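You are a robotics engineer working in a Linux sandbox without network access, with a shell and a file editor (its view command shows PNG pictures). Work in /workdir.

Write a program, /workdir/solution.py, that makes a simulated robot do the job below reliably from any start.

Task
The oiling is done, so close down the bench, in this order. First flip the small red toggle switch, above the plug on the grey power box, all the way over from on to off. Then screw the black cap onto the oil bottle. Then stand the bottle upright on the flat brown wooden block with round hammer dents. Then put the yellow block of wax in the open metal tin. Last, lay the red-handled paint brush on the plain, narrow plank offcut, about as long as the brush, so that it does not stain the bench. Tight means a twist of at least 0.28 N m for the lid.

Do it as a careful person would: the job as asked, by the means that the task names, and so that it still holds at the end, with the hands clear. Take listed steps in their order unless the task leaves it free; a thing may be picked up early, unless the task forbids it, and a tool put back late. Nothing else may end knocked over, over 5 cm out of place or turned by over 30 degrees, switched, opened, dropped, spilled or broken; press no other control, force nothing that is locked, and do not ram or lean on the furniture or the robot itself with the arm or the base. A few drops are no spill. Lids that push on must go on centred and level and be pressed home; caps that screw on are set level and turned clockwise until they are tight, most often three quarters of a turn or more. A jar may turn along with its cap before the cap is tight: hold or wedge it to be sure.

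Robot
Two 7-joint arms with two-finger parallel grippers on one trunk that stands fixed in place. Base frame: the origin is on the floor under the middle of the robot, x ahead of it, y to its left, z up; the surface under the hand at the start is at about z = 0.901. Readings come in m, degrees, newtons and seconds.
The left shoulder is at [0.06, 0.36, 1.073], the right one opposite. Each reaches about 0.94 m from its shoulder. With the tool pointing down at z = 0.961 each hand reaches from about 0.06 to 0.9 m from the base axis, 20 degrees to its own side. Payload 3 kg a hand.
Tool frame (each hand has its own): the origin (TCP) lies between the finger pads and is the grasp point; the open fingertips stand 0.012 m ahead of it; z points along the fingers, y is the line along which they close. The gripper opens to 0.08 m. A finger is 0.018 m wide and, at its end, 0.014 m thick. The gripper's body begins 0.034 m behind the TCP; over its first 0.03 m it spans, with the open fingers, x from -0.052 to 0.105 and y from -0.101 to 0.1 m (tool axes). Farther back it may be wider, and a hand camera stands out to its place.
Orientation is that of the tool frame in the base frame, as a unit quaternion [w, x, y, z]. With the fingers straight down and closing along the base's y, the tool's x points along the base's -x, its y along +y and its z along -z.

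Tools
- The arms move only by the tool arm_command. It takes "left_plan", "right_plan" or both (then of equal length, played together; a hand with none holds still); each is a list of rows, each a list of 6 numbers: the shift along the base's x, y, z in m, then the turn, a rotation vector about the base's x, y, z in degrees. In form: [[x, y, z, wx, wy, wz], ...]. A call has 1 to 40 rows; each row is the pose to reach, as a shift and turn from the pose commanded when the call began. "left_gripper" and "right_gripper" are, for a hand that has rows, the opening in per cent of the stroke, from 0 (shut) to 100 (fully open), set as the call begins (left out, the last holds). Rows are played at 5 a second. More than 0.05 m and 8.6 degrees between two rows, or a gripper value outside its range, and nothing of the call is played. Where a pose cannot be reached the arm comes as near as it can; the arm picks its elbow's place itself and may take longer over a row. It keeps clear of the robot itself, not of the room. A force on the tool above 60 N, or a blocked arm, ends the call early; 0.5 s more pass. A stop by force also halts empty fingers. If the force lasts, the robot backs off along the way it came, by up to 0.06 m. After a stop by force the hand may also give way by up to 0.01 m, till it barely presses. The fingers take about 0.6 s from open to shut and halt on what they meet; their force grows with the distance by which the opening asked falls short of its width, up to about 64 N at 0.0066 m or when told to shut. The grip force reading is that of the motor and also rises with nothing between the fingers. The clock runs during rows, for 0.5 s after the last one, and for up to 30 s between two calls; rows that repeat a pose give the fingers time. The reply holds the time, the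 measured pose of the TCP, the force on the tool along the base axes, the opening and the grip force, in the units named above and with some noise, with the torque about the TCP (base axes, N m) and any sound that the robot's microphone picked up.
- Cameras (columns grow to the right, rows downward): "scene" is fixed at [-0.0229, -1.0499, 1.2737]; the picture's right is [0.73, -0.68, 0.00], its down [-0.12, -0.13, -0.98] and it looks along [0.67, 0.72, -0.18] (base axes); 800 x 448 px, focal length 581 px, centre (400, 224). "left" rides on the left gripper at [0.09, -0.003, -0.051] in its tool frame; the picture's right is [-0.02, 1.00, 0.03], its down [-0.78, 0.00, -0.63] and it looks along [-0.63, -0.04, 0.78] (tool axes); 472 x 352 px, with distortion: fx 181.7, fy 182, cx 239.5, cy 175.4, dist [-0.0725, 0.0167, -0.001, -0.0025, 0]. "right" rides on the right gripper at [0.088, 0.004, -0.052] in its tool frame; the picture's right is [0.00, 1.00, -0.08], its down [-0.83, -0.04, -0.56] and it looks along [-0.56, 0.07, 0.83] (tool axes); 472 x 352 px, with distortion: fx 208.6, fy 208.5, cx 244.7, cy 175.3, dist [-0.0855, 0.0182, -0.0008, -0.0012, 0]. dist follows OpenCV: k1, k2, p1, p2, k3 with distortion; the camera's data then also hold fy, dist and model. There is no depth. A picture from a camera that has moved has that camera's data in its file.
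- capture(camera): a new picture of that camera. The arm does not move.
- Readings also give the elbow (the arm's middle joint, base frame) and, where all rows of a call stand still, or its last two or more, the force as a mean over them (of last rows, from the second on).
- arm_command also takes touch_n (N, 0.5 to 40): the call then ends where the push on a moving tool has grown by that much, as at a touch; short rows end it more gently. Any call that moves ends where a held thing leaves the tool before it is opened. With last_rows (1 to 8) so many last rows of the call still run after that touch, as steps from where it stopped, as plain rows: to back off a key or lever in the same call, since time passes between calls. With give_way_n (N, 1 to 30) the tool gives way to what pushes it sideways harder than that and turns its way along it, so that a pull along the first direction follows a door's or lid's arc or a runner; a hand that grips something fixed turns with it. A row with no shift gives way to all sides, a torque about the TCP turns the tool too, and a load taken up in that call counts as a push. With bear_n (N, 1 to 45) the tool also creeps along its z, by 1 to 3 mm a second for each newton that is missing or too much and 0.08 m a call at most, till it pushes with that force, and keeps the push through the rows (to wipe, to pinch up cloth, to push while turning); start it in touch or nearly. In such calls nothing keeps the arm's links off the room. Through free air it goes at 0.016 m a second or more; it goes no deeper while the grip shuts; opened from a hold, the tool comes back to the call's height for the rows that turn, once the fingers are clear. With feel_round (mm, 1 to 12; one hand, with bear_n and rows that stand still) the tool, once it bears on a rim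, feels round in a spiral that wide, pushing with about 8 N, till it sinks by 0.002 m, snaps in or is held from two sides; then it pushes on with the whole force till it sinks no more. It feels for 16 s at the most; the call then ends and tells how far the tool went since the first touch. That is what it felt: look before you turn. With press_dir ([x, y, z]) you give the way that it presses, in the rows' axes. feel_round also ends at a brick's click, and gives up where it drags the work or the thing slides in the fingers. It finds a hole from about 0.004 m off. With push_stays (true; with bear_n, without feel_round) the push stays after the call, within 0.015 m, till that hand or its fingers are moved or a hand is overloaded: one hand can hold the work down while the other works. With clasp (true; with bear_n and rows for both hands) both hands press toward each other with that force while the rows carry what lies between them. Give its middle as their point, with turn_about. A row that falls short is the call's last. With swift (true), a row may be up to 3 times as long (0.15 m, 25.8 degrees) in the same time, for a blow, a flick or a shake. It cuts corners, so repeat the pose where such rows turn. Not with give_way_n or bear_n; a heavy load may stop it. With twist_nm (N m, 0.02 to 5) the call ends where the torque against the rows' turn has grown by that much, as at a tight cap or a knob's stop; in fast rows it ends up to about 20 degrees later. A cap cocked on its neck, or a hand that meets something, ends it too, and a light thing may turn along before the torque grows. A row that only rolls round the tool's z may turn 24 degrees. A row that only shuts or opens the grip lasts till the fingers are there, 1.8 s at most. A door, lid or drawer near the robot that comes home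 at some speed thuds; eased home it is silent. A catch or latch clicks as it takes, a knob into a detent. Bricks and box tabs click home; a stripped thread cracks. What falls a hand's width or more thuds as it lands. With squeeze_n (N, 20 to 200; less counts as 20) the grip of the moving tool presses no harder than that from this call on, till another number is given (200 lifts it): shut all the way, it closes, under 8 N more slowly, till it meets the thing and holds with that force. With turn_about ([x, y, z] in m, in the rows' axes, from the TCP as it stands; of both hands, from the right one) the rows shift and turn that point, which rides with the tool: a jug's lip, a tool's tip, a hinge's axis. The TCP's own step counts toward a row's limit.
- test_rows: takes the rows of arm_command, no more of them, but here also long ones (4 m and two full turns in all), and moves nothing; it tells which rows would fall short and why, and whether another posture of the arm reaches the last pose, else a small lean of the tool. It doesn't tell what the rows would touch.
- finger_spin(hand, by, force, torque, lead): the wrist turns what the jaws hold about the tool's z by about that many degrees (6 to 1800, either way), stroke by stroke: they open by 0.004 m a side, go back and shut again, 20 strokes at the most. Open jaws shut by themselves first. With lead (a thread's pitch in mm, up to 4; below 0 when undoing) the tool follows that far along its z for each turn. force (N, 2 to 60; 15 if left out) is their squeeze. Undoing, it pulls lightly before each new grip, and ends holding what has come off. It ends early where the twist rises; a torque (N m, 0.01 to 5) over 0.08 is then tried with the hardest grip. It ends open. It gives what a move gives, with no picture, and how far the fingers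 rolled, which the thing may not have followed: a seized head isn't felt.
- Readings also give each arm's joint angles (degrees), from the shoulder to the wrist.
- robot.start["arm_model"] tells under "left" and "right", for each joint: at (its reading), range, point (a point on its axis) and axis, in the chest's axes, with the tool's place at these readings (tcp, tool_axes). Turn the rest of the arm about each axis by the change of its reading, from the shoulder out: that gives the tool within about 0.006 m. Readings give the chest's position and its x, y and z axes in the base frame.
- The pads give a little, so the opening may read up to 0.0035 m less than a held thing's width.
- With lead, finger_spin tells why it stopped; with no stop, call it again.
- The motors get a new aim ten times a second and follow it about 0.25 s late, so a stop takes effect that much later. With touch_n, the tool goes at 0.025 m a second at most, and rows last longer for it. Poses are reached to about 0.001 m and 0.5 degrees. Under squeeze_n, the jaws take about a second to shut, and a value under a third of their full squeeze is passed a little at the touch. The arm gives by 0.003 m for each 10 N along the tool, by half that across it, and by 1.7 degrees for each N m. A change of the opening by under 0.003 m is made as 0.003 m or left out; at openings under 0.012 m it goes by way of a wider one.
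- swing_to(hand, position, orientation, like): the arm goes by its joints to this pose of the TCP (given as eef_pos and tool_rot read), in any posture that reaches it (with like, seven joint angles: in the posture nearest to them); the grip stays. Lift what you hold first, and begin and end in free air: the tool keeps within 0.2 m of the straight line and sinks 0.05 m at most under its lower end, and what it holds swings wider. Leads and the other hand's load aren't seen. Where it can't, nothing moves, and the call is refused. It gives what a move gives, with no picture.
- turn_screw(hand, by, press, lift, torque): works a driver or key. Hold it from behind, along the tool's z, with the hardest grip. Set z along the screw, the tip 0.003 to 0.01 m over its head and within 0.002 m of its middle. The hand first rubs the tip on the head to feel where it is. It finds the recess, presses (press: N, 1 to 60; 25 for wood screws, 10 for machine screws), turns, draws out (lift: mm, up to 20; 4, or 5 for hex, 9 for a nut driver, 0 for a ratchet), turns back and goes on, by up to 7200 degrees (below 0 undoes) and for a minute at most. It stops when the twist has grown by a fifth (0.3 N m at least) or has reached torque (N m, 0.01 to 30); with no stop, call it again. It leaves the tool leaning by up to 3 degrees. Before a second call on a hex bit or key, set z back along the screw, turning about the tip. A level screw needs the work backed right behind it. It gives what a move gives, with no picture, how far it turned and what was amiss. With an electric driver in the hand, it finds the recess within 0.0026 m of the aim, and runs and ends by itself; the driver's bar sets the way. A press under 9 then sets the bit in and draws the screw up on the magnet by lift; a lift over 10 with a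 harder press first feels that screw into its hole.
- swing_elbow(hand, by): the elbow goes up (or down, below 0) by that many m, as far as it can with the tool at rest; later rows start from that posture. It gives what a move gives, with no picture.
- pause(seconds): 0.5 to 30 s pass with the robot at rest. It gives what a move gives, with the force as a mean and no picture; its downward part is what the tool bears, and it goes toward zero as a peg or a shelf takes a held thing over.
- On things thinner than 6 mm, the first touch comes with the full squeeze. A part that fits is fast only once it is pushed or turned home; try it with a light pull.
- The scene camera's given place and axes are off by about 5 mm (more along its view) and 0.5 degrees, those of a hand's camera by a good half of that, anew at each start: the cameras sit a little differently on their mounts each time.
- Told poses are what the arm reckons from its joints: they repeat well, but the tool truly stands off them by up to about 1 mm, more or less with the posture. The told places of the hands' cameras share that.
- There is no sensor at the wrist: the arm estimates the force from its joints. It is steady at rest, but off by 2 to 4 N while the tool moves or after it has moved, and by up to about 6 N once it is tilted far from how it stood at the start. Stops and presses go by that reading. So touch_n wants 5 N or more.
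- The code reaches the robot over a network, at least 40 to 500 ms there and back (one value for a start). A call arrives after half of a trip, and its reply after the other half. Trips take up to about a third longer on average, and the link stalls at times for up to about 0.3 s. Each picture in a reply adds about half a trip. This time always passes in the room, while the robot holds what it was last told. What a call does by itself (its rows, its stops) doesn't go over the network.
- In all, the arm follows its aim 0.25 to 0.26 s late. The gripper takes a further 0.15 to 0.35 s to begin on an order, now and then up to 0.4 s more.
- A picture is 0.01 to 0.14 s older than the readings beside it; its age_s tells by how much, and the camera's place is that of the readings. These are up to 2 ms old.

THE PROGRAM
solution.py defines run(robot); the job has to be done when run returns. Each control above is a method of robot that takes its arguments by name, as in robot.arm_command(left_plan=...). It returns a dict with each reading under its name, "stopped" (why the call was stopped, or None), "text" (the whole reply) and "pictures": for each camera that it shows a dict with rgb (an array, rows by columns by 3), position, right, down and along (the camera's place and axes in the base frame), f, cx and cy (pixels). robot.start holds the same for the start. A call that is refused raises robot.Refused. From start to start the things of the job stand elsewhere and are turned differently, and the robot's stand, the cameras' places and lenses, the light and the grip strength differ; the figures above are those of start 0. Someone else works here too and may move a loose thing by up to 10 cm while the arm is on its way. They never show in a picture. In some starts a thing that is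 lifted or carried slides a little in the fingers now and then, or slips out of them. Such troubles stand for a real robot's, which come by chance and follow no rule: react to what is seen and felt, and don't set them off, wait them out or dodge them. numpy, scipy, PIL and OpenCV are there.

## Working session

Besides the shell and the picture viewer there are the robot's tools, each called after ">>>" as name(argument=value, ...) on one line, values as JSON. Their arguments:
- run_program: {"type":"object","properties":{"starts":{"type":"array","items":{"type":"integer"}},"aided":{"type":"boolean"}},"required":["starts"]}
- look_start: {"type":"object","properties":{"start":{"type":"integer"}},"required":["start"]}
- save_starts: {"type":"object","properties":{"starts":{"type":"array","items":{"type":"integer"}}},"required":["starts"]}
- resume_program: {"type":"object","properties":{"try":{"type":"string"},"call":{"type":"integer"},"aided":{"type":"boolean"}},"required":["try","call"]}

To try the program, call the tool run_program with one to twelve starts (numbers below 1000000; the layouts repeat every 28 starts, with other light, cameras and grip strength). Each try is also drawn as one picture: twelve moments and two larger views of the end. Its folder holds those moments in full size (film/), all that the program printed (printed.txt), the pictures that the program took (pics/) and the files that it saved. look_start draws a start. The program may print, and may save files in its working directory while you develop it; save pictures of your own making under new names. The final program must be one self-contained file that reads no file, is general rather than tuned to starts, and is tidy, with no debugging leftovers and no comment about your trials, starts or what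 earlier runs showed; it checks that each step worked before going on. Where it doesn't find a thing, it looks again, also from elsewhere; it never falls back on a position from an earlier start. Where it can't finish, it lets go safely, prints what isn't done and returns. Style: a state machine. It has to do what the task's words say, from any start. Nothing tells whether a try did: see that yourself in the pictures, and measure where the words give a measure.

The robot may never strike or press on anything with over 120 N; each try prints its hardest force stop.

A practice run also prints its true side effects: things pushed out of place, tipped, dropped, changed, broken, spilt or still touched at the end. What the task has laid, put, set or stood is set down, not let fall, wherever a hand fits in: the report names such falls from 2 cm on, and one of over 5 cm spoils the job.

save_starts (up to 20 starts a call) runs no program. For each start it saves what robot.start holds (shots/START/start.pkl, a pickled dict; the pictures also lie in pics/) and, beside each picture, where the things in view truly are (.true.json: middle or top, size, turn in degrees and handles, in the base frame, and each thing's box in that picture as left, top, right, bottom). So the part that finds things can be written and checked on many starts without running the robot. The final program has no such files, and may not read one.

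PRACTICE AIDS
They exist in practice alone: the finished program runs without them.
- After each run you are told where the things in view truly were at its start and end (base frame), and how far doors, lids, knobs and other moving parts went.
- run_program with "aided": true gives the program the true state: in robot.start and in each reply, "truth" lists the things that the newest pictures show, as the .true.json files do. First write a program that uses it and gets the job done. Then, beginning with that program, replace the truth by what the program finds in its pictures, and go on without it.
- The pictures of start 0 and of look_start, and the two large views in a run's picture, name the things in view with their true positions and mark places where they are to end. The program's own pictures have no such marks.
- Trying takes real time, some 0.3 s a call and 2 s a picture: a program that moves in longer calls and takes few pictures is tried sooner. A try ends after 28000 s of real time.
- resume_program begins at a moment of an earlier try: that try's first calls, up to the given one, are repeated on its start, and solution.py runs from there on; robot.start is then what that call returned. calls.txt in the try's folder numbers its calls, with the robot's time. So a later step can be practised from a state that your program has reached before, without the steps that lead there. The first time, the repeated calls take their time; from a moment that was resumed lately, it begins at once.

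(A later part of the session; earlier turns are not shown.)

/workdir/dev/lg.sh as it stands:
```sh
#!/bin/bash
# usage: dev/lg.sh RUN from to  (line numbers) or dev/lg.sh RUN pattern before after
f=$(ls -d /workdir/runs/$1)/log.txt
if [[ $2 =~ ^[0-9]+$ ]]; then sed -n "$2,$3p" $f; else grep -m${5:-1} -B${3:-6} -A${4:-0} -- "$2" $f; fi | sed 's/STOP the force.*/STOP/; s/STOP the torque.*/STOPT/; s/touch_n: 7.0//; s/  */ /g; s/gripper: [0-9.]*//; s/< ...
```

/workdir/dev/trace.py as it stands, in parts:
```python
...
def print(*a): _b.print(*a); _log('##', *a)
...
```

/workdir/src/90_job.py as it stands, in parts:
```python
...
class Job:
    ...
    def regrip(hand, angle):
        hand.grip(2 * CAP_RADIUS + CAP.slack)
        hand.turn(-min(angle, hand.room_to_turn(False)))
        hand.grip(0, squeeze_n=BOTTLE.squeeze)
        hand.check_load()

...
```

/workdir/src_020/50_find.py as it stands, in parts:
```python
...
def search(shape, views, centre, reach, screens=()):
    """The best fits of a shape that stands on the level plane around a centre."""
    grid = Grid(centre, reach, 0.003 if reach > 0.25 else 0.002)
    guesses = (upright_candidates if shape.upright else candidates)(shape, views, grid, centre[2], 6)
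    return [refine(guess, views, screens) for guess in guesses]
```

```bash
cd /workdir && python - <<'E'
import glob,re,collections
R=collections.defaultdict(list)
for f in sorted(glob.glob('runs/0[12]*/log.txt')):
    run,s=re.match(r'runs/(\d+)_start(\d+)',f).groups()
    L=[l for l in open(f) if re.search(r' turn<(twist_home|tighten)',l) and not (run=='026' and 'twist_home' not in l)]
    if not L: continue
    taps=sum('feel<tap_onto' in l for l in open(f))
    seq=' '.join(('S' if 'STOP' in l else 'L' if 'twist_nm' in l else '')+re.search(r'Mz(\S+)',l).group(1).replace('0.','.') for l in L[:12])
    R[int(s)].append((run,taps,len(L),seq))
for s in sorted(R):
    print(s,' | '.join('%s t%d n%d%s'%(r,t,n,' '+q if n>7 else '') for r,t,n,q in R[s]))
E
```

```text
0 012 t1 n3 | 021 t1 n6
1 014 t4 n5 | 021 t4 n5 | 022 t7 n5 | 026 t2 n8 S.29 .43 .57 .44 S.33 .43 .61 .39
2 016 t5 n4 | 018 t10 n3 | 021 t6 n4 | 023 t3 n5 | 024 t2 n3
3 014 t1 n6 | 021 t5 n5
4 014 t9 n16 S-.22 -.16 .12 .11 .11 .18 .14 .34 .56 S.22 .19 .33 | 015 t15 n13 S-.22 -.21 .06 .16 .25 .37 .30 .36 .26 S.20 .33 .74 | 016 t11 n14 S-.14 -.16 -.05 .28 .25 .22 .17 .16 .22 S.26 .41 .51 | 018 t9 n5
5 014 t3 n10 S-.03 .14 .21 .16 .17 .19 .31 .46 .68 .30 | 021 t42 n5
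6 014 t1 n54 S.05 .10 .53 .52 .52 .42 .42 .44 .43 S.04 -.12 .11 | 021 t1 n14 S.06 .12 .32 .42 .27 .15 .21 .37 .36 S.08 .06 .32
7 014 t4 n4 | 021 t3 n5
8 015 t1 n9 L-.29 L-.27 L-.12 S-.02 .11 .21 .38 .51 .42 | 016 t1 n5
9 014 t1 n5 | 021 t4 n4 | 024 t2 n4 | 026 t2 n8 S.04 .18 .44 .23 S.22 .31 .48 .11
10 015 t7 n4 | 024 t13 n5
11 014 t1 n4 | 015 t2 n4 | 016 t2 n5 | 024 t10 n5
12 014 t15 n5 | 024 t44 n5
13 015 t2 n13 S-.13 -.07 .14 .35 .28 .33 .37 .25 .22 S.30 .38 .65 | 016 t1 n13 S-.03 .10 .33 .23 .30 .30 .30 .26 .28 S.48 .58 .84 | 024 t3 n4
14 015 t16 n13 S-.45 -.29 -.05 -.01 .13 .12 .19 .04 -.01 S.06 .15 .49 | 016 t1 n28 S-.33 -.36 -.01 .11 .02 -.02 -.08 -.10 -.07 S-.36 -.42 -.23 | 024 t2 n13 S-.40 -.42 -.02 -.06 -.03 -.03 .14 .22 .22 S.02 .03 .48 | 026 t3 n39 S-.37 -.28 .04 .11 .03 .20 .05 -.06 -.22 S-.28 -.10 .09
15 015 t1 n13 S-.11 -.08 .18 .18 .27 .28 .24 .26 .23 S.21 .32 .56 | 024 t1 n4
16 015 t5 n4 | 025 t8 n10 S.00 .14 .17 .20 .19 .20 .22 .32 .56 .21
17 018 t9 n13 S.01 .13 .26 .17 .31 .33 .33 .31 .32 S.34 .51 .82 | 025 t2 n4
18 018 t1 n5 | 025 t1 n4
19 018 t2 n5 | 025 t2 n5
20 018 t1 n4 | 025 t1 n4 | 026 t1 n8 S.19 .31 .49 .32 S.26 .35 .54 .29
21 015 t2 n3 | 016 t1 n3 | 022 t3 n3
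22 018 t4 n13 S.23 .28 .41 .43 .39 .40 .42 .43 .44 S.48 .59 .72 | 025 t2 n13 S.20 .20 .34 .40 .40 .42 .43 .43 .48 S.45 .49 .74
23 015 t1 n5 | 016 t2 n4
24 018 t8 n4
25 018 t1 n5 | 022 t1 n18 S-.04 -.04 .23 .46 .57 .68 .69 .71 .73 L.46 S.09 .12
26 015 t4 n5 | 026 t16 n10 S.36 .48 .69 .87 .75 S.21 .24 .39 .80 .40
27 018 t3 n5
28 019 t1 n5
29 019 t2 n4
31 019 t1 n5
33 019 t1 n4
34 019 t1 n5
35 019 t1 n5
36 018 t4 n5
37 019 t2 n5
45 019 t5 n3
46 019 t5 n13 S.08 .21 .28 .22 .25 .15 .09 .10 .09 S.00 .18 .40
49 018 t1 n4
52 019 t4 n4
64 019 t1 n4
77 019 t5 n4
100 020 t4 n4
101 020 t7 n4
102 020 t1 n16 S.02 .16 .30 .34 .33 .34 .33 .30 .32 S.12 .04 .21
103 020 t1 n7
104 020 t17 n8 S-.05 .05 .27 .42 .53 .48 .58 .42
105 020 t4 n4
106 020 t1 n5
107 020 t3 n6
108 020 t4 n10 S-.01 -.03 .15 .25 .23 .28 .28 .39 .54 .28
109 020 t2 n4
110 020 t1 n5
111 020 t6 n5
```

```bash
cd /workdir && cat > dev/e_thread.py <<'E'
import numpy as np
from scipy.spatial.transform import Rotation
def run(robot):
    rd = dict(robot.start); T = {}
    def yaw(side):
        m = Rotation.from_quat(rd[side+'_tool_rot'], scalar_first=True).as_matrix()
        v = m[:, 1]; return np.degrees(np.arctan2(v[1], v[0]))
    y0, l0, b = yaw('right'), yaw('left'), rd['left_moment'][2]
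    def show(r):
        rd.update(r)
        for t in r.get('truth', []): T[t['name']] = t
        rel = (T['linseed oil bottle']['yaw'] - T['lid']['yaw']) % 360 if 'lid' in T else -1
        print('l%.1f M%.2f Fz%.0f rel%.0f%s' % (l0-yaw('left'), b-rd['left_moment'][2], rd['left_ft_force'][2], rel, r.get('heard') or ''), end=' | ')
    def step(a, **k):
        n = int(np.ceil(max(abs(a) / 6, 1)))
        show(robot.arm_command(right_plan=[[0,0,0,0,0,-a*(i+1)/n] for i in range(n)], **k))
        return l0-yaw('left')
    print('undo')
    for _ in range(9): step(-10)
    print('\nup')
    for _ in range(6): step(10)
    for _ in range(20):
        if step(3) > 1.2: break
    show(robot.pause(seconds=4))
    print('\nregrip'); step(0, right_gripper=55); step(0, right_gripper=0)
    print('\ndown')
    for _ in range(6): step(-1)
    print('\nspin')
    r = robot.finger_spin(hand='right', by=90, force=30, torque=0.6, lead=3); print(r['text'][:300]); show(r); step(0, right_gripper=0)
    print('\ndown')
    for _ in range(6): step(-1)
E
cp dev/e_thread.py solution.py
```

```text
(no output)
```

>>> resume_program(try="026_start26", call=89, aided=true)

```text
start 26: the program ran to its end; ended at 204 s after 43 calls; force stops 0; side effects: oil bottle is still touched; oil bottle/cap is still touched; picture: runs/029_start26/film.png
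truly, at the start (base frame, m): power switch middle [0.808, -0.638, 1.106], turned to 24.9 degrees (shut -25.0, open 25.0); linseed oil bottle middle [0.678, -0.323, 0.983], turned -143.0 degrees; striking block middle [0.736, -0.067, 0.911], turned 81.0 degrees; beeswax block middle [0.521, -0.247, 0.911], turned 62.0 degrees; open tin middle [0.852, -0.301, 0.93], turned -65.0 degrees; paint brush middle [0.618, -0.51, 0.908], turned -40.0 degrees; wood offcut middle [0.497, -0.123, 0.917], turned 61.0 degrees; lid middle [0.552, -0.361, 0.907], turned -100.0 degrees; vice jaw middle [0.538, -0.564, 0.833], slid to -0.0 (shut -0.07, open 0.049)
truly, at the end (base frame, m): power switch middle [0.808, -0.638, 1.093], turned to -25.0 degrees (shut -25.0, open 25.0); linseed oil bottle middle [0.677, -0.322, 1.037], turned -172.0 degrees; striking block middle [0.736, -0.067, 0.911], turned 81.0 degrees; beeswax block middle [0.521, -0.247, 0.911], turned 62.0 degrees; open tin middle [0.852, -0.301, 0.93], turned -65.0 degrees; paint brush middle [0.618, -0.51, 0.908], turned -40.0 degrees; wood offcut middle [0.497, -0.123, 0.917], turned 61.0 degrees; lid middle [0.677, -0.322, 1.116], turned 137.0 degrees; wood chip middle [0.764, -0.288, 0.901], turned 128.0 degrees; battery charger middle [0.739, -0.44, 0.926], turned -48.0 degrees; oak peg middle [0.83, -0.173, 0.911], turned -165.0 degrees; battery charger cord middle [0.793, -0.588, 0.92]; battery charger plug middle [0.807, -0.638, 1.014], turned -138.0 degrees; vice jaw middle [0.538, -0.564, 0.833], slid to -0.0 (shut -0.07, open 0.049); wing nut middle [0.945, -0.537, 0.918], turned -48.0 degrees; bolt drawer middle [0.681, -0.016, 0.751], slid to 0.0 (shut 0.0, open 0.33)
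truly, parts that move: power switch turns from -25 (shut) to 25 (open) degrees: 24.9 at the start, -25 to 24.9 on the way, -25 at the end; vice jaw slides from -70 (shut) to 49 (open) mm: -0 at the start, -0 to -0 on the way, -0 at the end; bolt drawer slides from 0 (shut) to 330 (open) mm: 0 at the start, 0 to 0 on the way, 0 at the end
undo
l-0.1 M-0.02 Fz3 rel48 | l-0.0 M-0.01 Fz4 rel38 | l-0.0 M-0.01 Fz3 rel28 | l-0.0 M-0.02 Fz3 rel18 | l-0.0 M-0.02 Fz3 rel8 | l-0.0 M-0.01 Fz3 rel358 | l-0.0 M0.00 Fz3 rel348 | l0.0 M-0.03 Fz3 rel338 | l-0.1 M-0.05 Fz1 rel328 | 
up
l-0.0 M-0.04 Fz1 rel338 | l-0.0 M-0.04 Fz1 rel348 | l-0.0 M-0.03 Fz2 rel358 | l-0.0 M-0.03 Fz3 rel8 | l-0.0 M-0.06 Fz3 rel18 | l-0.0 M-0.06 Fz3 rel28 | l-0.0 M-0.05 Fz3 rel31 | l-0.0 M-0.06 Fz3 rel34 | l-0.0 M-0.06 Fz3 rel37 | l-0.1 M-0.04 Fz3 rel40 | l0.1 M-0.05 Fz2 rel43 | l-0.0 M-0.06 Fz2 rel46 | l0.1 M-0.05 Fz2 rel49 | l-0.1 M-0.06 Fz2 rel52 | l-0.0 M-0.06 Fz2 rel55 | l0.1 M-0.05 Fz2 rel58 | l1.6 M0.89 Fz4 rel58 | l1.8 M0.99 Fz3 rel59 | 
regrip
l-0.0 M-0.05 Fz3 rel58 | l0.0 M0.02 Fz3 rel58 | 
down
l-0.1 M0.01 Fz2 rel57 | l-0.0 M0.01 Fz3 rel56 | l0.1 M-0.05 Fz2 rel55 | l0.1 M-0.02 Fz2 rel54 | l0.1 M-0.03 Fz2 rel53 | l0.1 M-0.02 Fz1 rel52 | 
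spin
t: 197.3
left_eef_pos: [0.675, -0.3185, 1.0382]
left_tool_rot: [0.488, 0.428, 0.7, -0.298]
left_ft_force: [-0.7, 0.7, 1.7]
left_mean force: [-0.61, 0.51, 1.74]
left_moment: [-0.17, -0.02, 0.12]
left_opening: 0.0623
left_gripper_force: 51.2
left_joint angles: [53.5, 60.6, -6.4, 48.9, 89.6, 13.6, -88.
l0.1 M0.12 Fz2 rel57 | l-0.0 M0.14 Fz3 rel57 | 
down
l0.0 M0.13 Fz3 rel56 | l-0.0 M0.12 Fz3 rel55 | l-0.0 M0.13 Fz3 rel54 | l-0.1 M0.12 Fz3 rel53 | l-0.0 M0.13 Fz3 rel52 | l-0.0 M0.12 Fz3 rel51 |
```

>>> resume_program(try="026_start14", call=84, aided=true)

```text
start 14: the program ran to its end; ended at 227 s after 49 calls; force stops 0; side effects: oil bottle is still touched; oil bottle/cap is still touched; picture: runs/030_start14/film.png
truly, at the start (base frame, m): power switch middle [0.851, -0.524, 1.109], turned to 24.9 degrees (shut -25.0, open 25.0); linseed oil bottle middle [0.623, -0.158, 0.987], turned 25.0 degrees; striking block middle [0.669, 0.064, 0.916], turned -92.0 degrees; beeswax block middle [0.657, -0.266, 0.915], turned -131.0 degrees; open tin middle [0.858, -0.242, 0.934], turned 155.0 degrees; paint brush middle [0.654, -0.42, 0.911], turned -45.0 degrees; wood offcut middle [0.451, -0.016, 0.92], turned 154.0 degrees
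truly, at the end (base frame, m): power switch middle [0.851, -0.524, 1.096], turned to -25.0 degrees (shut -25.0, open 25.0); linseed oil bottle middle [0.625, -0.157, 1.042], turned -23.0 degrees; striking block middle [0.669, 0.064, 0.916], turned -92.0 degrees; beeswax block middle [0.657, -0.266, 0.915], turned -131.0 degrees; open tin middle [0.858, -0.242, 0.934], turned 155.0 degrees; paint brush middle [0.654, -0.42, 0.911], turned -45.0 degrees; wood offcut middle [0.451, -0.016, 0.92], turned 154.0 degrees; lid middle [0.625, -0.157, 1.121], turned 151.0 degrees; oak peg middle [0.782, -0.063, 0.914], turned -145.0 degrees; battery charger middle [0.754, -0.338, 0.93], turned -40.0 degrees; bolt drawer middle [0.637, 0.073, 0.755], slid to 0.0 (shut 0.0, open 0.33); wooden mallet middle [0.986, 0.139, 0.938], turned 58.0 degrees; vice jaw middle [0.573, -0.49, 0.836], slid to -0.0 (shut -0.07, open 0.049); battery charger cord middle [0.829, -0.477, 0.923]; vice handle middle [0.572, -0.491, 0.803], turned to -0.0 degrees (shut 0.0, open 360.0); battery charger plug middle [0.85, -0.524, 1.018], turned -130.0 degrees
truly, parts that move: power switch turns from -25 (shut) to 25 (open) degrees: 24.9 at the start, -25 to 24.9 on the way, -25 at the end; vice jaw slides from -70 (shut) to 49 (open) mm: -0 at the start, -0 to -0 on the way, -0 at the end; vice handle turns from 0 (shut) to 360 (open) degrees: -0 at the start, -0 to -0 on the way, -0 at the end; bolt drawer slides from 0 (shut) to 330 (open) mm: 0 at the start, 0 to 0 on the way, 0 at the end
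undo
l-0.1 M-0.03 Fz0 rel163 | l-0.1 M-0.03 Fz0 rel153 | l-0.0 M-0.03 Fz1 rel143 | l-0.1 M-0.04 Fz1 rel133 | l0.0 M0.08 Fz1 rel123 | l0.1 M0.04 Fz2 rel113 | l-0.1 M0.04 Fz1 rel103 | l-0.1 M0.05 Fz3 rel93 | l0.0 M0.03 Fz1 rel83 | 
up
l0.1 M0.06 Fz0 rel93 | l0.1 M0.01 Fz1 rel103 | l0.2 M0.02 Fz1 rel113 | l0.2 M-0.01 Fz1 rel123 | l0.1 M-0.02 Fz1 rel133 | l0.3 M0.02 Fz1 rel143 | l0.2 M0.01 Fz1 rel146 | l0.2 M0.00 Fz1 rel149 | l0.2 M0.00 Fz1 rel152 | l0.2 M-0.02 Fz1 rel155 | l0.2 M-0.02 Fz1 rel158 | l0.2 M-0.01 Fz1 rel161 | l0.2 M-0.08 Fz1 rel164 | l0.3 M-0.06 Fz1 rel166 | l0.4 M-0.03 Fz1 rel169 | l0.4 M0.02 Fz1 rel172 | l0.6 M0.06 Fz1 rel175 | l0.7 M0.09 Fz1 rel178 | l0.7 M0.16 Fz2 rel181 | l0.8 M0.22 Fz2 rel184 | l0.9 M0.23 Fz2 rel187 | l0.8 M0.24 Fz2 rel190 | l1.5 M0.61 Fz1 rel191 | l1.4 M0.62 Fz1 rel191 | 
regrip
l0.1 M-0.21 Fz1 rel191 | l0.1 M-0.20 Fz1 rel191 | 
down
l-0.2 M-0.42 Fz1 rel191 | l-0.7 M-0.64 Fz2 rel190 | l-0.5 M-0.66 Fz2 rel190 | l-0.5 M-0.66 Fz2 rel188 | l-0.6 M-0.65 Fz2 rel188 | l-0.6 M-0.66 Fz2 rel187 | 
spin
t: 219.2
left_eef_pos: [0.6239, -0.1524, 1.0406]
left_tool_rot: [0.464, 0.53, 0.554, -0.444]
left_ft_force: [0.5, 0.9, 0.7]
left_mean force: [0.23, 0.83, 0.86]
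left_moment: [-0.09, 0.1, 0.0]
left_opening: 0.0631
left_gripper_force: 58.5
left_joint angles: [44.5, 31.0, -13.6, 98.1, 109.7, 60.4, -128.
l0.1 M0.06 Fz1 rel191 | l0.1 M0.05 Fz1 rel191 | 
down
l-0.1 M-0.12 Fz0 rel191 | l-0.5 M-0.41 Fz1 rel190 | l-0.6 M-0.43 Fz1 rel189 | l-0.6 M-0.44 Fz1 rel188 | l-0.5 M-0.43 Fz1 rel187 | l-0.5 M-0.43 Fz1 rel186 |
```

```bash
cd /workdir && dev/lg.sh 026_start26 'lift_by_cap' 15 2; cat > dev/e_thread.py <<'E'
import numpy as np
from scipy.spatial.transform import Rotation
def run(robot):
    rd = dict(robot.start); T = {}
    def yaw(side):
        m = Rotation.from_quat(rd[side+'_tool_rot'], scalar_first=True).as_matrix()
        v = m[:, 1]; return np.degrees(np.arctan2(v[1], v[0]))
    y0 = yaw('right'); cmd = [0]
    def show(r):
        rd.update(r)
        for t in r.get('truth', []): T[t['name']] = t
        rel = (T['linseed oil bottle']['yaw'] - T['lid']['yaw']) % 360 if 'lid' in T else -1
        print('lag%.1f M%.2f Fz%.0f z%.1f b%.0f rel%.0f%s' % ((cmd[0]-y0+yaw('right')+180)%360-180, rd['right_moment'][2], rd['right_ft_force'][2], 1e3*rd['right_eef_pos'][2], T['linseed oil bottle']['yaw'], rel, r.get('heard') or ''), end=' | ')
    def step(a, z=0, **k):
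        n = int(np.ceil(max(abs(a) / 6, 1))); cmd[0] += a
        show(robot.arm_command(right_plan=[[0,0,z,0,0,-a*(i+1)/n] for i in range(n)], **k))
    step(0, -0.008)
    step(20)
    for _ in range(12): step(5)
    print('\ndown')
    for _ in range(6): step(-2)
E
cp dev/e_thread.py solution.py
```

```text
70 t103 r tap_onto_neck<seat_cap n2 p676.6,-322.3,1089.0 o30.4 F-1,1,1 Mz0.15 q 
71 t106 r feel<tap_onto_neck<seat_cap n8 p676.3,-321.4,1074.4 o30.4 F-2,2,7 Mz0.04 q 
72 t107 r grip<seat_cap n1 p676.1,-321.6,1074.4 o30.4 F-2,3,8 Mz0.14 q squeeze_n: 200,  
73 t111 r stroke<seat_cap n16 p676.2,-321.3,1073.4 o30.4 F-1,3,6 Mz0.10 q 
74 t113 r grip<regrip<stroke n1 p676.5,-321.4,1073.3 o44.4 F-1,2,-0 Mz0.14 q  
75 t114 r turn<regrip<stroke n5 p675.8,-322.0,1070.2 o44.4 F-1,2,1 Mz-0.10 q 
76 t116 r grip<regrip<stroke n1 p676.0,-321.6,1069.9 o30.4 F-1,2,1 Mz-0.05 q squeeze_n: 200,  
77 t120 r stroke<seat_cap n16 p676.5,-321.9,1068.7 o30.4 F-0,2,1 Mz0.02 q 
78 t121 r grip<regrip<stroke n1 p676.4,-322.0,1068.8 o43.7 F-0,1,1 Mz0.04 q  
79 t123 r turn<regrip<stroke n5 p676.3,-321.8,1068.7 o43.7 F-1,0,0 Mz0.12 q 
80 t125 r grip<regrip<stroke n1 p676.3,-322.0,1068.7 o30.4 F-2,0,-0 Mz0.13 q squeeze_n: 200,  
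81 t128 r stroke<seat_cap n16 p676.3,-321.8,1068.0 o30.4 F-1,1,1 Mz0.11 q 
82 t130 r grip<regrip<stroke n1 p676.3,-321.8,1068.0 o43.7 F-1,2,1 Mz0.10 q  
83 t132 r turn<regrip<stroke n5 p676.1,-322.1,1067.8 o43.7 F-2,2,1 Mz-0.07 q 
84 t133 r grip<regrip<stroke n1 p676.2,-322.0,1068.6 o30.4 F-2,2,3 Mz-0.08 q squeeze_n: 200,  
85 t135 r move<shift<lift_by_cap n4 p676.3,-321.9,1124.0 o30.4 F-1,1,-1 Mz-0.12 q 
86 snap#18 r lift_by_cap<seat_cap
 refine lift_by_cap [ 672.8 -322.2 900.8] yaw0 s0.10
```

>>> resume_program(try="026_start26", call=80, aided=true)

```text
start 26: the program ran to its end; ended at 143 s after 20 calls; force stops 0; side effects: oil bottle/cap is still touched; picture: runs/031_start26/film.png
truly, at the start (base frame, m): power switch middle [0.808, -0.638, 1.106], turned to 24.9 degrees (shut -25.0, open 25.0); linseed oil bottle middle [0.678, -0.323, 0.983], turned -143.0 degrees; striking block middle [0.736, -0.067, 0.911], turned 81.0 degrees; beeswax block middle [0.521, -0.247, 0.911], turned 62.0 degrees; open tin middle [0.852, -0.301, 0.93], turned -65.0 degrees; paint brush middle [0.618, -0.51, 0.908], turned -40.0 degrees; wood offcut middle [0.497, -0.123, 0.917], turned 61.0 degrees; lid middle [0.552, -0.361, 0.907], turned -100.0 degrees; vice jaw middle [0.538, -0.564, 0.833], slid to -0.0 (shut -0.07, open 0.049)
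truly, at the end (base frame, m): power switch middle [0.808, -0.638, 1.093], turned to -25.0 degrees (shut -25.0, open 25.0); linseed oil bottle middle [0.677, -0.324, 0.983], turned -149.0 degrees; striking block middle [0.736, -0.067, 0.911], turned 81.0 degrees; beeswax block middle [0.521, -0.247, 0.911], turned 62.0 degrees; open tin middle [0.852, -0.301, 0.93], turned -65.0 degrees; paint brush middle [0.618, -0.51, 0.908], turned -40.0 degrees; wood offcut middle [0.497, -0.123, 0.917], turned 61.0 degrees; lid middle [0.677, -0.324, 1.063], turned 162.0 degrees; wood chip middle [0.764, -0.288, 0.901], turned 128.0 degrees; battery charger middle [0.739, -0.44, 0.926], turned -48.0 degrees; oak peg middle [0.83, -0.173, 0.911], turned -165.0 degrees; battery charger cord middle [0.793, -0.588, 0.92]; battery charger plug middle [0.807, -0.638, 1.014], turned -138.0 degrees; vice jaw middle [0.538, -0.564, 0.833], slid to -0.0 (shut -0.07, open 0.049); wing nut middle [0.945, -0.537, 0.918], turned -48.0 degrees; vice handle middle [0.537, -0.565, 0.799], turned to -0.0 degrees (shut 0.0, open 360.0)
truly, parts that move: power switch turns from -25 (shut) to 25 (open) degrees: 24.9 at the start, -25 to 24.9 on the way, -25 at the end; vice jaw slides from -70 (shut) to 49 (open) mm: -0 at the start, -0 to -0 on the way, -0 at the end; vice handle turns from 0 (shut) to 360 (open) degrees: -0 at the start, -0 to -0 on the way, -0 at the end; square lock nut turns from 0 (shut) to 180 (open) degrees: 180 at the start, 180 to 180 on the way, 180 at the end; bolt drawer slides from 0 (shut) to 330 (open) mm: 0 at the start, 0 to 0 on the way, 0 at the end
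lag0.0 M0.13 Fz12 z1068.6 b-146 rel344 | lag-0.2 M0.04 Fz12 z1068.4 b-146 rel4 | lag-0.1 M0.08 Fz12 z1068.4 b-146 rel9 | lag-0.2 M0.08 Fz13 z1068.3 b-146 rel14 | lag-0.2 M0.10 Fz13 z1068.2 b-146 rel19 | lag-0.1 M0.12 Fz12 z1068.2 b-146 rel24 | lag-0.2 M0.04 Fz11 z1068.1 b-146 rel29 | lag-0.3 M0.00 Fz11 z1068.1 b-146 rel34 | lag-0.5 M-0.02 Fz11 z1068.0 b-146 rel39 | lag-0.2 M0.05 Fz11 z1068.1 b-146 rel44 | lag-0.1 M-0.02 Fz12 z1068.0 b-146 rel49 | lag-0.1 M0.08 Fz12 z1067.9 b-146 rel54 | lag-0.2 M0.11 Fz11 z1067.8 b-147 rel58 | lag-0.0 M0.11 Fz12 z1067.8 b-152 rel58 | 
down
lag-0.4 M0.06 Fz12 z1067.9 b-151 rel57 | lag-0.4 M0.14 Fz12 z1067.9 b-151 rel55 | lag-0.4 M0.01 Fz12 z1068.0 b-150 rel54 | lag-0.3 M0.03 Fz12 z1068.0 b-149 rel53 | lag-0.3 M0.01 Fz12 z1068.0 b-149 rel51 | lag-0.4 M-0.02 Fz12 z1068.0 b-149 rel49 |
```

```bash
cd /workdir && for r in 025_start17 018_start17 024_start13 016_start13; do echo == $r; grep -B1 -m1 'grip<seat_cap' runs/$r/log.txt | cut -c1-110; grep  'stroke<seat_cap' runs/$r/log.txt | cut -c1-100;  grep -m1 'grip<seize' runs/$r/log.txt | cut -c1-100; grep -m1 'grip<tighten' runs/$r/log.txt | cut -c1-100; done; cat > dev/e_thread.py <<'E'
import numpy as np
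from scipy.spatial.transform import Rotation
def run(robot):
    rd = dict(robot.start); T = {}
    C, H = ('right', 'left') if rd['right_opening'] < 0.04 else ('left', 'right')
    def yaw(side):
        m = Rotation.from_quat(rd[side+'_tool_rot'], scalar_first=True).as_matrix()
        v = m[:, 1]; return np.degrees(np.arctan2(v[1], v[0]))
    l0, b = yaw(H), rd[H+'_moment'][2]
    def show(r):
        rd.update(r)
        for t in r.get('truth', []): T[t['name']] = t
        rel = (T['linseed oil bottle']['yaw'] - T['lid']['yaw']) % 360 if 'lid' in T else -1
        print('l%.1f M%.2f rel%.0f%s' % (l0-yaw(H), b-rd[H+'_moment'][2], rel, r.get('heard') or ''), end=' | ')
    def step(a, **k):
        n = int(np.ceil(max(abs(a) / 6, 1)))
        show(robot.arm_command(**{C+'_plan': [[0,0,0,0,0,-a*(i+1)/n] for i in range(n)]}, **k))
        return l0-yaw(H)
    for _ in range(20):
        if step(3) > 1.2: break
    print('\ndown')
    for _ in range(6): step(-2)
    for _ in range(6): step(-8)
E
cp dev/e_thread.py solution.py
```

```text
== 025_start17
56 t98 r feel<tap_onto_neck<seat_cap n8 p626.6,-287.7,1072.3 o30.7 F-1,-1,-0 Mz0.18 q touch_n: 7.0 STOP the fo
57 t99 r grip<seat_cap n1 p626.6,-287.8,1072.3 o30.6 F-1,-1,-0 Mz0.18 q squeeze_n: 200, gripper: 0.0  
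58 t103 r stroke<seat_cap n16 p626.2,-287.7,1071.3 o30.6 F-1,-1,0 Mz-0.05 q   
62 t113 r stroke<seat_cap n16 p626.2,-287.6,1070.5 o30.6 F-0,-2,-0 Mz-0.04 q   
66 t122 r stroke<seat_cap n16 p626.3,-287.8,1070.2 o30.7 F-0,-2,-0 Mz0.03 q   
39 t74 r grip<seize<pick_up n1 p484.7,-297.6,913.3 o30.8 F-1,-1,1 Mz0.18 q squeeze_n: 40, gripper: 0
74 t142 l grip<tighten_cap n1 p625.5,-284.4,1035.3 o61.7 F-3,0,2 Mz-0.04 q squeeze_n: 200, gripper: 
== 018_start17
57 t102 r feel<tap_onto_neck<seat_cap n7 p625.1,-285.7,1072.7 o30.4 F-1,-0,-0 Mz-0.01 q touch_n: 7.0 STOP the 
58 t104 r grip<seat_cap n1 p625.4,-286.6,1072.9 o30.3 F-1,0,0 Mz0.03 q squeeze_n: 200, gripper: 0.0  
59 t108 r stroke<seat_cap n16 p625.5,-286.8,1071.5 o30.3 F1,-0,-0 Mz0.02 q   
63 t117 r stroke<seat_cap n16 p625.3,-286.3,1070.5 o30.4 F1,-1,0 Mz0.08 q   
67 t126 r stroke<seat_cap n16 p625.1,-286.4,1070.2 o30.6 F1,0,0 Mz0.01 q   
33 t65 r grip<seize<pick_up n1 p484.8,-298.7,914.1 o30.7 F1,-0,-1 Mz0.22 q squeeze_n: 40, gripper: 0
89 t163 l grip<tighten_cap n1 p624.0,-283.2,1033.8 o80.0 F-1,-3,1 Mz0.08 q gripper: 100.0  
== 024_start13
108 t188 r feel<tap_onto_neck<seat_cap n8 p554.1,-244.9,1075.2 o30.8 F0,2,3 Mz-0.02 q touch_n: 7.0  
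109 t189 r grip<seat_cap n1 p554.1,-244.9,1075.2 o30.8 F-0,2,3 Mz-0.02 q squeeze_n: 200, gripper: 0.0  
110 t192 r stroke<seat_cap n16 p554.3,-245.1,1074.3 o30.8 F2,1,2 Mz0.01 q   
114 t201 r stroke<seat_cap n16 p553.3,-244.5,1072.4 o30.8 F3,0,2 Mz0.15 q   
118 t209 r stroke<seat_cap n16 p553.5,-245.0,1071.9 o30.6 F2,0,2 Mz0.13 q   
34 t52 r grip<seize<pick_up n1 p491.9,-346.9,918.9 o30.4 F3,1,2 Mz0.11 q squeeze_n: 40, gripper: 0.0
126 t224 l grip<tighten_cap n1 p552.7,-241.3,1040.9 o63.2 F-3,-3,0 Mz0.06 q squeeze_n: 200, gripper:
== 016_start13
40 t57 r feel<tap_onto_neck<seat_cap n7 p554.9,-244.2,1077.5 o30.6 F1,-1,1 Mz0.14 q touch_n: 7.0 STOP the forc
41 t58 r grip<seat_cap n1 p554.9,-244.1,1077.5 o30.6 F1,-1,2 Mz0.14 q squeeze_n: 200, gripper: 0.0  
42 t62 r stroke<seat_cap n16 p554.8,-242.9,1076.4 o30.6 F-0,0,3 Mz0.17 q   
46 t70 r stroke<seat_cap n16 p554.3,-243.4,1075.3 o30.4 F2,-1,2 Mz0.06 q   
50 t78 r stroke<seat_cap n16 p554.4,-243.3,1074.5 o30.4 F3,-0,-0 Mz0.13 q   
32 t47 r grip<seize<pick_up n1 p491.9,-347.2,919.1 o30.6 F0,1,2 Mz0.12 q squeeze_n: 40, gripper: 0.0
72 t106 l grip<tighten_cap n1 p549.9,-245.2,1041.0 o80.0 F-1,-1,-1 Mz0.16 q gripper: 100.0  
```

>>> resume_program(try="025_start17", call=74, aided=true)

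```text
start 17: the program ran to its end; ended at 163 s after 18 calls; force stops 0; side effects: oil bottle is still touched; oil bottle/cap is still touched; picture: runs/032_start17/film.png
truly, at the start (base frame, m): power switch middle [0.787, -0.638, 1.106], turned to 24.9 degrees (shut -25.0, open 25.0); linseed oil bottle middle [0.625, -0.286, 0.984], turned -52.0 degrees; striking block middle [0.658, -0.089, 0.912], turned 47.0 degrees; beeswax block middle [0.532, -0.228, 0.912], turned -131.0 degrees; open tin middle [0.822, -0.351, 0.931], turned 130.0 degrees; paint brush middle [0.603, -0.513, 0.908], turned -47.0 degrees; wood offcut middle [0.389, -0.123, 0.916], turned 97.0 degrees
truly, at the end (base frame, m): power switch middle [0.787, -0.638, 1.094], turned to -25.0 degrees (shut -25.0, open 25.0); linseed oil bottle middle [0.626, -0.288, 1.039], turned -96.0 degrees; striking block middle [0.658, -0.089, 0.912], turned 47.0 degrees; beeswax block middle [0.532, -0.228, 0.912], turned -131.0 degrees; open tin middle [0.822, -0.351, 0.931], turned 130.0 degrees; paint brush middle [0.603, -0.513, 0.908], turned -47.0 degrees; wood offcut middle [0.389, -0.123, 0.916], turned 97.0 degrees; lid middle [0.626, -0.288, 1.119], turned -128.0 degrees; wood chip middle [0.732, -0.298, 0.902], turned 138.0 degrees; oak peg middle [0.755, -0.182, 0.912], turned -120.0 degrees; battery charger middle [0.707, -0.443, 0.927], turned -45.0 degrees; battery charger cord middle [0.769, -0.588, 0.92]; vice jaw middle [0.513, -0.579, 0.833], slid to -0.0 (shut -0.07, open 0.049); battery charger plug middle [0.786, -0.637, 1.015], turned -135.0 degrees; bolt drawer middle [0.626, -0.024, 0.752], slid to 0.0 (shut 0.0, open 0.33); vice handle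 middle [0.512, -0.58, 0.8], turned to -0.0 degrees (shut 0.0, open 360.0)
truly, parts that move: power switch turns from -25 (shut) to 25 (open) degrees: 24.9 at the start, -25 to 24.9 on the way, -25 at the end; vice jaw slides from -70 (shut) to 49 (open) mm: -0 at the start, -0 to -0 on the way, -0 at the end; vice handle turns from 0 (shut) to 360 (open) degrees: -0 at the start, -0 to -0 on the way, -0 at the end; square lock nut turns from 0 (shut) to 180 (open) degrees: 180 at the start, 180 to 180 on the way, 180 at the end; bolt drawer slides from 0 (shut) to 330 (open) mm: 0 at the start, 0 to 0 on the way, 0 at the end
l0.2 M0.25 rel77 | l0.2 M0.16 rel80 | l0.3 M0.23 rel83 | l0.4 M0.25 rel86 | l0.3 M0.24 rel89 | l1.5 M0.94 rel90 | 
down
l0.6 M0.49 rel88 | l-0.1 M0.18 rel88 | l-0.4 M-0.07 rel87 | l-0.4 M-0.09 rel84 | l-0.3 M-0.10 rel82 | l-0.4 M-0.06 rel80 | l-0.1 M0.04 rel72 | l-0.1 M0.03 rel64 | l-0.0 M0.03 rel56 | l-0.0 M0.21 rel48 | l-0.1 M-0.12 rel40 | l0.0 M0.17 rel32 |
```

```bash
cd /workdir; cat > dev/e_thread.py <<'E'
import numpy as np
from scipy.spatial.transform import Rotation
def run(robot):
    rd = dict(robot.start); T = {}
    C, H = ('right', 'left') if rd['right_opening'] < 0.04 else ('left', 'right')
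    def yaw(side):
        m = Rotation.from_quat(rd[side+'_tool_rot'], scalar_first=True).as_matrix()
        v = m[:, 1]; return np.degrees(np.arctan2(v[1], v[0]))
    l0, f0 = yaw(H), rd[C+'_ft_force'][2]
    dz = lambda: 1e3 * (rd[C+'_eef_pos'][2] - rd[H+'_eef_pos'][2])
    def up(r):
        rd.update(r)
        for t in r.get('truth', []): T[t['name']] = t
        if r.get('heard'): print('HEARD', r['heard'])
    def step(a, z=0, n=None, w=(0, 0), **k):
        n = n or int(np.ceil(max(abs(a) / 15, 1)))
        up(robot.arm_command(**{C+'_plan': [(np.array([0,0,z*1e-3,*w,-a])*(i+1)/n).tolist() for i in range(n)]}, **k))
        return l0-yaw(H)
    def say(tag): print('%s z%.1f F%.0f;' % (tag, dz()-z0, rd[C+'_ft_force'][2]-f0), end=' ')
    step(0, **{C+'_gripper': 55}); q = rd[C+'_joint angles'][6]
    for _ in range(2): step((155 - q) / 2)
    print('q7', q, rd[C+'_joint angles'][6])
    step(0, **{C+'_gripper': 0}); z0 = dz()
    def trial(name, seat):
        print('\n' + name, end=': ')
        step(-140, 1.17); step(-145, 1.2); say('undone'); step(0, 4, 3); say('lifted')
        seat(); say('seated')
        step(120, -1); step(120, -1); a = 240; out = []
        for _ in range(14):
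            out.append(round(step(3 if a < 268 else 1.5), 1)); a += 3 if a < 268 else 1.5
            if out[-1] > 1.05: break
        print(a, [float(o) for o in out], end=' '); step(-3); say('stop'); step(0, z0-dz() + 0.6*(rd[C+'_ft_force'][2]-f0)); say('eased')
    def slow():
        for _ in range(14): step(0, -0.5); say('')
    trial('slow', slow)
    trial('fast 20N', lambda: step(0, -16, 1))
    trial('light', lambda: step(0, -4.5, 3))
    trial('tilt1', lambda: (step(0, 0, 1, (1, 0)), step(0, -8, 4)))
E
cp dev/e_thread.py solution.py
```

```text
(no output)
```

>>> resume_program(try="026_start26", call=89, aided=true)

```text
start 26: the program ran to its end; ended at 274 s after 106 calls; force stops 0; side effects: oil bottle is still touched; oil bottle/cap is still touched; picture: runs/033_start26/film.png
truly, at the start (base frame, m): power switch middle [0.808, -0.638, 1.106], turned to 24.9 degrees (shut -25.0, open 25.0); linseed oil bottle middle [0.678, -0.323, 0.983], turned -143.0 degrees; striking block middle [0.736, -0.067, 0.911], turned 81.0 degrees; beeswax block middle [0.521, -0.247, 0.911], turned 62.0 degrees; open tin middle [0.852, -0.301, 0.93], turned -65.0 degrees; paint brush middle [0.618, -0.51, 0.908], turned -40.0 degrees; wood offcut middle [0.497, -0.123, 0.917], turned 61.0 degrees; lid middle [0.552, -0.361, 0.907], turned -100.0 degrees; vice jaw middle [0.538, -0.564, 0.833], slid to -0.0 (shut -0.07, open 0.049)
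truly, at the end (base frame, m): power switch middle [0.808, -0.638, 1.093], turned to -25.0 degrees (shut -25.0, open 25.0); linseed oil bottle middle [0.677, -0.322, 1.038], turned -169.0 degrees; striking block middle [0.736, -0.067, 0.911], turned 81.0 degrees; beeswax block middle [0.521, -0.247, 0.911], turned 62.0 degrees; open tin middle [0.852, -0.301, 0.93], turned -65.0 degrees; paint brush middle [0.618, -0.51, 0.908], turned -40.0 degrees; wood offcut middle [0.497, -0.123, 0.917], turned 61.0 degrees; lid middle [0.677, -0.321, 1.117], turned 178.0 degrees; wood chip middle [0.764, -0.288, 0.901], turned 128.0 degrees; battery charger middle [0.739, -0.44, 0.926], turned -48.0 degrees; oak peg middle [0.83, -0.173, 0.911], turned -165.0 degrees; battery charger cord middle [0.793, -0.588, 0.92]; battery charger plug middle [0.807, -0.638, 1.014], turned -138.0 degrees; vice jaw middle [0.538, -0.564, 0.833], slid to -0.0 (shut -0.07, open 0.049); wing nut middle [0.945, -0.537, 0.918], turned -48.0 degrees; bolt drawer middle [0.681, -0.016, 0.751], slid to 0.0 (shut 0.0, open 0.33)
truly, parts that move: power switch turns from -25 (shut) to 25 (open) degrees: 24.9 at the start, -25 to 24.9 on the way, -25 at the end; vice jaw slides from -70 (shut) to 49 (open) mm: -0 at the start, -0 to -0 on the way, -0 at the end; bolt drawer slides from 0 (shut) to 330 (open) mm: 0 at the start, 0 to 0 on the way, 0 at the end
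q7 -133.8 118.3

slow: undone z3.3 F2; lifted z5.6 F1;  z5.7 F1;  z5.9 F1;  z6.0 F1;  z6.1 F3;  z6.1 F3;  z5.9 F4;  z5.7 F3;  z5.5 F3;  z3.2 F3;  z3.2 F3;  z3.2 F4;  z3.2 F5;  z3.3 F7;  z3.3 F7; seated z3.3 F7; 276.0 [-0.0, -0.1, -0.1, 0.0, -0.0, -0.1, -0.0, 0.0, -0.1, -0.1, 0.0, -0.0, -0.0, -0.0] stop z0.5 F6; eased z0.4 F3; 
fast 20N: undone z3.1 F2; lifted z6.2 F-0; seated z2.8 F11; 276.0 [0.1, 0.0, 0.1, -0.0, 0.0, 0.0, 0.0, -0.1, 0.0, 0.0, 0.1, -0.0, 0.0, -0.0] stop z0.1 F15; eased z0.4 F6; 
light: undone z3.0 F4; lifted z3.0 F1; seated z3.0 F5; 276.0 [0.0, -0.0, 0.1, 0.1, -0.0, -0.1, -0.1, 0.0, 0.1, -0.0, -0.0, -0.0, 0.0, -0.1] stop z0.4 F6; eased z0.3 F1; 
tilt1: undone z4.3 F2; lifted z6.7 F2; seated z3.0 F7; 276.0 [0.1, 0.0, -0.1, 0.0, -0.0, -0.1, -0.0, -0.0, 0.1, 0.1, -0.1, -0.0, -0.1, 0.0] stop z0.1 F4; eased z0.3 F2;
```

```bash
cd /workdir && python - <<'E'
s=open('dev/e_thread.py').read()
s=s[:s.index('    def trial')]+'''    rel = lambda: (T['linseed oil bottle']['yaw'] - T['lid']['yaw']) % 360
    def trial(name, lift, seat):
        print('\\n' + name, end=': ')
        step(-140, 1.17); step(-140, 1.2); say('undone'); step(0, lift, 3); say('lifted')
        seat(); say('seated rel%d tilt%d,%d' % (rel(), T['lid']['tilt'], T['linseed oil bottle']['tilt']))
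        step(120, -1); step(130, -1.1); a = 250; out = []
        for _ in range(20):
            out.append(round(step(4), 1)); a += 4
            if out[-1] > 1.05: break
        print(a, [float(o) for o in out], end=' '); step(-3); say('stop rel%d' % rel()); step(0, 0.5*(rd[C+'_ft_force'][2]-f0)); say('eased')
    trial('fast', 15, lambda: step(0, -25, 1))
    trial('slow', 15, lambda: step(0, -19, 20))
    trial('tilt2', 5, lambda: (step(0, 0, 1, (2, 0)), step(0, -9, 4)))
    trial('high', 5, lambda: (step(0, 0, 1, (-2, 0)), step(0, -3.5, 4)))
'''
open('dev/e_thread.py','w').write(s)
E
cp dev/e_thread.py solution.py
```

```text
(no output)
```

>>> resume_program(try="026_start26", call=89, aided=true)

```text
start 26: the program ran to its end; ended at 289 s after 118 calls; force stops 0; side effects: oil bottle is still touched; oil bottle/cap is still touched; picture: runs/034_start26/film.png
truly, at the start (base frame, m): power switch middle [0.808, -0.638, 1.106], turned to 24.9 degrees (shut -25.0, open 25.0); linseed oil bottle middle [0.678, -0.323, 0.983], turned -143.0 degrees; striking block middle [0.736, -0.067, 0.911], turned 81.0 degrees; beeswax block middle [0.521, -0.247, 0.911], turned 62.0 degrees; open tin middle [0.852, -0.301, 0.93], turned -65.0 degrees; paint brush middle [0.618, -0.51, 0.908], turned -40.0 degrees; wood offcut middle [0.497, -0.123, 0.917], turned 61.0 degrees; lid middle [0.552, -0.361, 0.907], turned -100.0 degrees; vice jaw middle [0.538, -0.564, 0.833], slid to -0.0 (shut -0.07, open 0.049)
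truly, at the end (base frame, m): power switch middle [0.808, -0.638, 1.093], turned to -25.0 degrees (shut -25.0, open 25.0); linseed oil bottle middle [0.677, -0.323, 1.036], turned -168.0 degrees; striking block middle [0.736, -0.067, 0.911], turned 81.0 degrees; beeswax block middle [0.521, -0.247, 0.911], turned 62.0 degrees; open tin middle [0.852, -0.301, 0.93], turned -65.0 degrees; paint brush middle [0.618, -0.51, 0.908], turned -40.0 degrees; wood offcut middle [0.497, -0.123, 0.917], turned 61.0 degrees; lid middle [0.678, -0.321, 1.129], turned 133.0 degrees; wood chip middle [0.764, -0.288, 0.901], turned 128.0 degrees; battery charger middle [0.739, -0.44, 0.926], turned -48.0 degrees; oak peg middle [0.83, -0.173, 0.911], turned -165.0 degrees; battery charger cord middle [0.793, -0.588, 0.92]; battery charger plug middle [0.807, -0.638, 1.014], turned -138.0 degrees; vice jaw middle [0.538, -0.564, 0.833], slid to -0.0 (shut -0.07, open 0.049); wing nut middle [0.945, -0.537, 0.918], turned -48.0 degrees; bolt drawer middle [0.681, -0.016, 0.751], slid to 0.0 (shut 0.0, open 0.33)
truly, parts that move: power switch turns from -25 (shut) to 25 (open) degrees: 24.9 at the start, -25 to 24.9 on the way, -25 at the end; vice jaw slides from -70 (shut) to 49 (open) mm: -0 at the start, -0 to -0 on the way, -0 at the end; bolt drawer slides from 0 (shut) to 330 (open) mm: 0 at the start, 0 to 0 on the way, 0 at the end
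q7 -133.8 118.3

fast: undone z3.2 F2; lifted z18.3 F2; seated rel138 tilt1,1 z12.2 F25; 330 [-0.3, -0.1, -0.1, 0.1, 0.0, 0.1, 0.0, 0.0, 0.1, 0.0, 0.0, 0.0, 0.0, -0.0, -0.0, -0.0, -0.0, -0.0, -0.0, -0.0] stop rel61 z10.3 F23; eased z10.6 F14; 
slow: undone z10.1 F13; lifted z19.1 F2; seated rel139 tilt1,12 z10.4 F16; 330 [0.0, -0.0, -0.0, 0.1, 0.1, 0.0, 0.0, 0.2, 0.0, -0.1, -0.1, -0.1, -0.1, -0.1, -0.1, -0.1, -0.1, -0.1, -0.1, -0.1] stop rel59 z10.4 F17; eased z10.2 F8; 
tilt2: undone z10.3 F6; lifted z14.2 F2; seated rel139 tilt3,7 z11.0 F10; 330 [0.2, 0.2, 0.2, 0.1, 0.2, 0.1, 0.3, 0.1, 0.1, 0.1, 0.1, 0.1, 0.1, 0.1, 0.1, 0.1, 0.0, 0.0, 0.2, 0.2] stop rel58 z11.0 F13; eased z11.0 F7; 
high: undone z12.5 F3; lifted z17.2 F2; seated rel138 tilt1,6 z13.6 F2; 330 [0.1, 0.1, 0.1, -0.1, -0.0, -0.0, -0.0, -0.0, -0.0, -0.0, -0.0, -0.1, 0.1, -0.0, -0.0, -0.0, -0.0, -0.0, -0.0, -0.0] stop rel59 z11.7 F2; eased z12.4 F2;
```

```bash
cd /workdir && python - <<'E'
s=open('dev/e_thread.py').read()
s=s[:s.index("    trial('fast'")]+'''    trial('hard', 5, lambda: step(0, -26, 3))
    trial('tilt2', 5, lambda: (step(0, 0, 1, (2, 0)), step(0, -10, 4)))
    trial('tilt-3y', 5, lambda: (step(0, 0, 1, (-2, -3)), step(0, -10, 4)))
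    trial('high', 5, lambda: (step(0, 0, 1, (0, 3)), step(0, -3, 4)))
'''
open('dev/e_thread.py','w').write(s)
E
cp dev/e_thread.py solution.py
```

```text
(no output)
```

>>> resume_program(try="026_start26", call=89, aided=true)

```text
start 26: the program ran to its end; ended at 287 s after 119 calls; force stops 0; side effects: oil bottle is still touched; oil bottle/cap is still touched; picture: runs/035_start26/film.png
truly, at the start (base frame, m): power switch middle [0.808, -0.638, 1.106], turned to 24.9 degrees (shut -25.0, open 25.0); linseed oil bottle middle [0.678, -0.323, 0.983], turned -143.0 degrees; striking block middle [0.736, -0.067, 0.911], turned 81.0 degrees; beeswax block middle [0.521, -0.247, 0.911], turned 62.0 degrees; open tin middle [0.852, -0.301, 0.93], turned -65.0 degrees; paint brush middle [0.618, -0.51, 0.908], turned -40.0 degrees; wood offcut middle [0.497, -0.123, 0.917], turned 61.0 degrees; lid middle [0.552, -0.361, 0.907], turned -100.0 degrees; vice jaw middle [0.538, -0.564, 0.833], slid to -0.0 (shut -0.07, open 0.049)
truly, at the end (base frame, m): power switch middle [0.808, -0.638, 1.093], turned to -25.0 degrees (shut -25.0, open 25.0); linseed oil bottle middle [0.677, -0.322, 1.037], turned -169.0 degrees; striking block middle [0.736, -0.067, 0.911], turned 81.0 degrees; beeswax block middle [0.521, -0.247, 0.911], turned 62.0 degrees; open tin middle [0.852, -0.301, 0.93], turned -65.0 degrees; paint brush middle [0.618, -0.51, 0.908], turned -40.0 degrees; wood offcut middle [0.497, -0.123, 0.917], turned 61.0 degrees; lid middle [0.678, -0.321, 1.116], turned 134.0 degrees; wood chip middle [0.764, -0.288, 0.901], turned 128.0 degrees; battery charger middle [0.739, -0.44, 0.926], turned -48.0 degrees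; oak peg middle [0.83, -0.173, 0.911], turned -165.0 degrees; battery charger cord middle [0.793, -0.588, 0.92]; battery charger plug middle [0.807, -0.638, 1.014], turned -138.0 degrees; vice jaw middle [0.538, -0.564, 0.833], slid to -0.0 (shut -0.07, open 0.049); wing nut middle [0.945, -0.537, 0.918], turned -48.0 degrees; bolt drawer middle [0.681, -0.016, 0.751], slid to 0.0 (shut 0.0, open 0.33)
truly, parts that move: power switch turns from -25 (shut) to 25 (open) degrees: 24.9 at the start, -25 to 24.9 on the way, -25 at the end; vice jaw slides from -70 (shut) to 49 (open) mm: -0 at the start, -0 to -0 on the way, -0 at the end; bolt drawer slides from 0 (shut) to 330 (open) mm: 0 at the start, 0 to 0 on the way, 0 at the end
q7 -133.8 118.3

hard: undone z3.2 F2; lifted z7.5 F1; seated rel139 tilt1,2 z3.0 F24; 330 [-0.1, -0.1, -0.0, -0.1, -0.0, -0.1, -0.0, -0.1, 0.1, 0.0, 0.0, 0.0, 0.0, 0.0, 0.0, 0.0, -0.1, -0.0, -0.0, -0.0] stop rel54 z-0.1 F25; eased z0.2 F13; 
tilt2: undone z2.8 F14; lifted z2.9 F9; seated rel134 tilt2,2 z2.9 F16; 330 [-0.0, -0.0, -0.1, 0.0, 0.0, 0.0, 0.0, -0.0, 0.0, 0.0, -0.1, 0.0, 0.0, 0.0, -0.0, 0.0, 0.1, 0.1, 0.1, -0.0] stop rel56 z-0.2 F16; eased z-0.1 F9; 
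tilt-3y: undone z2.9 F8; lifted z2.6 F5; seated rel136 tilt4,1 z3.0 F13; 330 [-0.0, -0.0, -0.0, -0.1, -0.0, 0.0, -0.0, -0.1, -0.1, -0.1, -0.1, -0.1, -0.1, -0.1, -0.1, -0.1, -0.1, -0.1, -0.1, -0.1] stop rel59 z-0.5 F14; eased z-0.1 F6; 
high: undone z2.3 F5; lifted z2.1 F2; seated rel138 tilt2,0 z2.9 F4; 330 [-0.0, -0.1, -0.0, -0.0, -0.1, -0.0, -0.1, -0.0, 0.0, 0.0, 0.0, -0.0, 0.0, 0.0, 0.0, 0.0, 0.0, 0.0, -0.1, -0.1] stop rel57 z-0.1 F1; eased z-0.1 F1;
```

```bash
cd /workdir && python - <<'E'
s=open('dev/e_thread.py').read()
s=s[:s.index("    def trial")]+'''    def regrip(a): step(0, **{C+'_gripper': 55}); step(a); step(0, **{C+'_gripper': 0})
    def ease(): step(0, 0.7*(rd[C+'_ft_force'][2]-f0))
    def trial(name, lift, seat):
        print('\\n' + name, end=': ')
        step(-140, 1.4); step(-140, 1.4); say('undone'); step(0, lift, 3); say('lifted')
        seat(); say('seated rel%d tilt%d,%d' % (rel(), T['lid']['tilt'], T['linseed oil bottle']['tilt']))
        step(110, -1); say(''); step(110, -1); say(''); a = 220; out = []
        ease(); ease(); regrip(-100)
        for _ in range(28):
            out.append(round(step(5), 1)); a += 5
            if out[-1] > 1.05: break
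        print(a, [float(o) for o in out], end=' '); step(-3); say('stop rel%d' % rel()); regrip(370 - a)
    trial('hard', 5, lambda: step(0, -22, 3))
    trial('tilt3', 5, lambda: (step(0, 0, 1, (3, 0)), step(0, -10, 4)))
    trial('high', 5, lambda: (step(0, 0, 1, (-3, 0)), step(0, -4, 4)))
'''
open('dev/e_thread.py','w').write(s)
E
cp dev/e_thread.py solution.py
```

```text
(no output)
```

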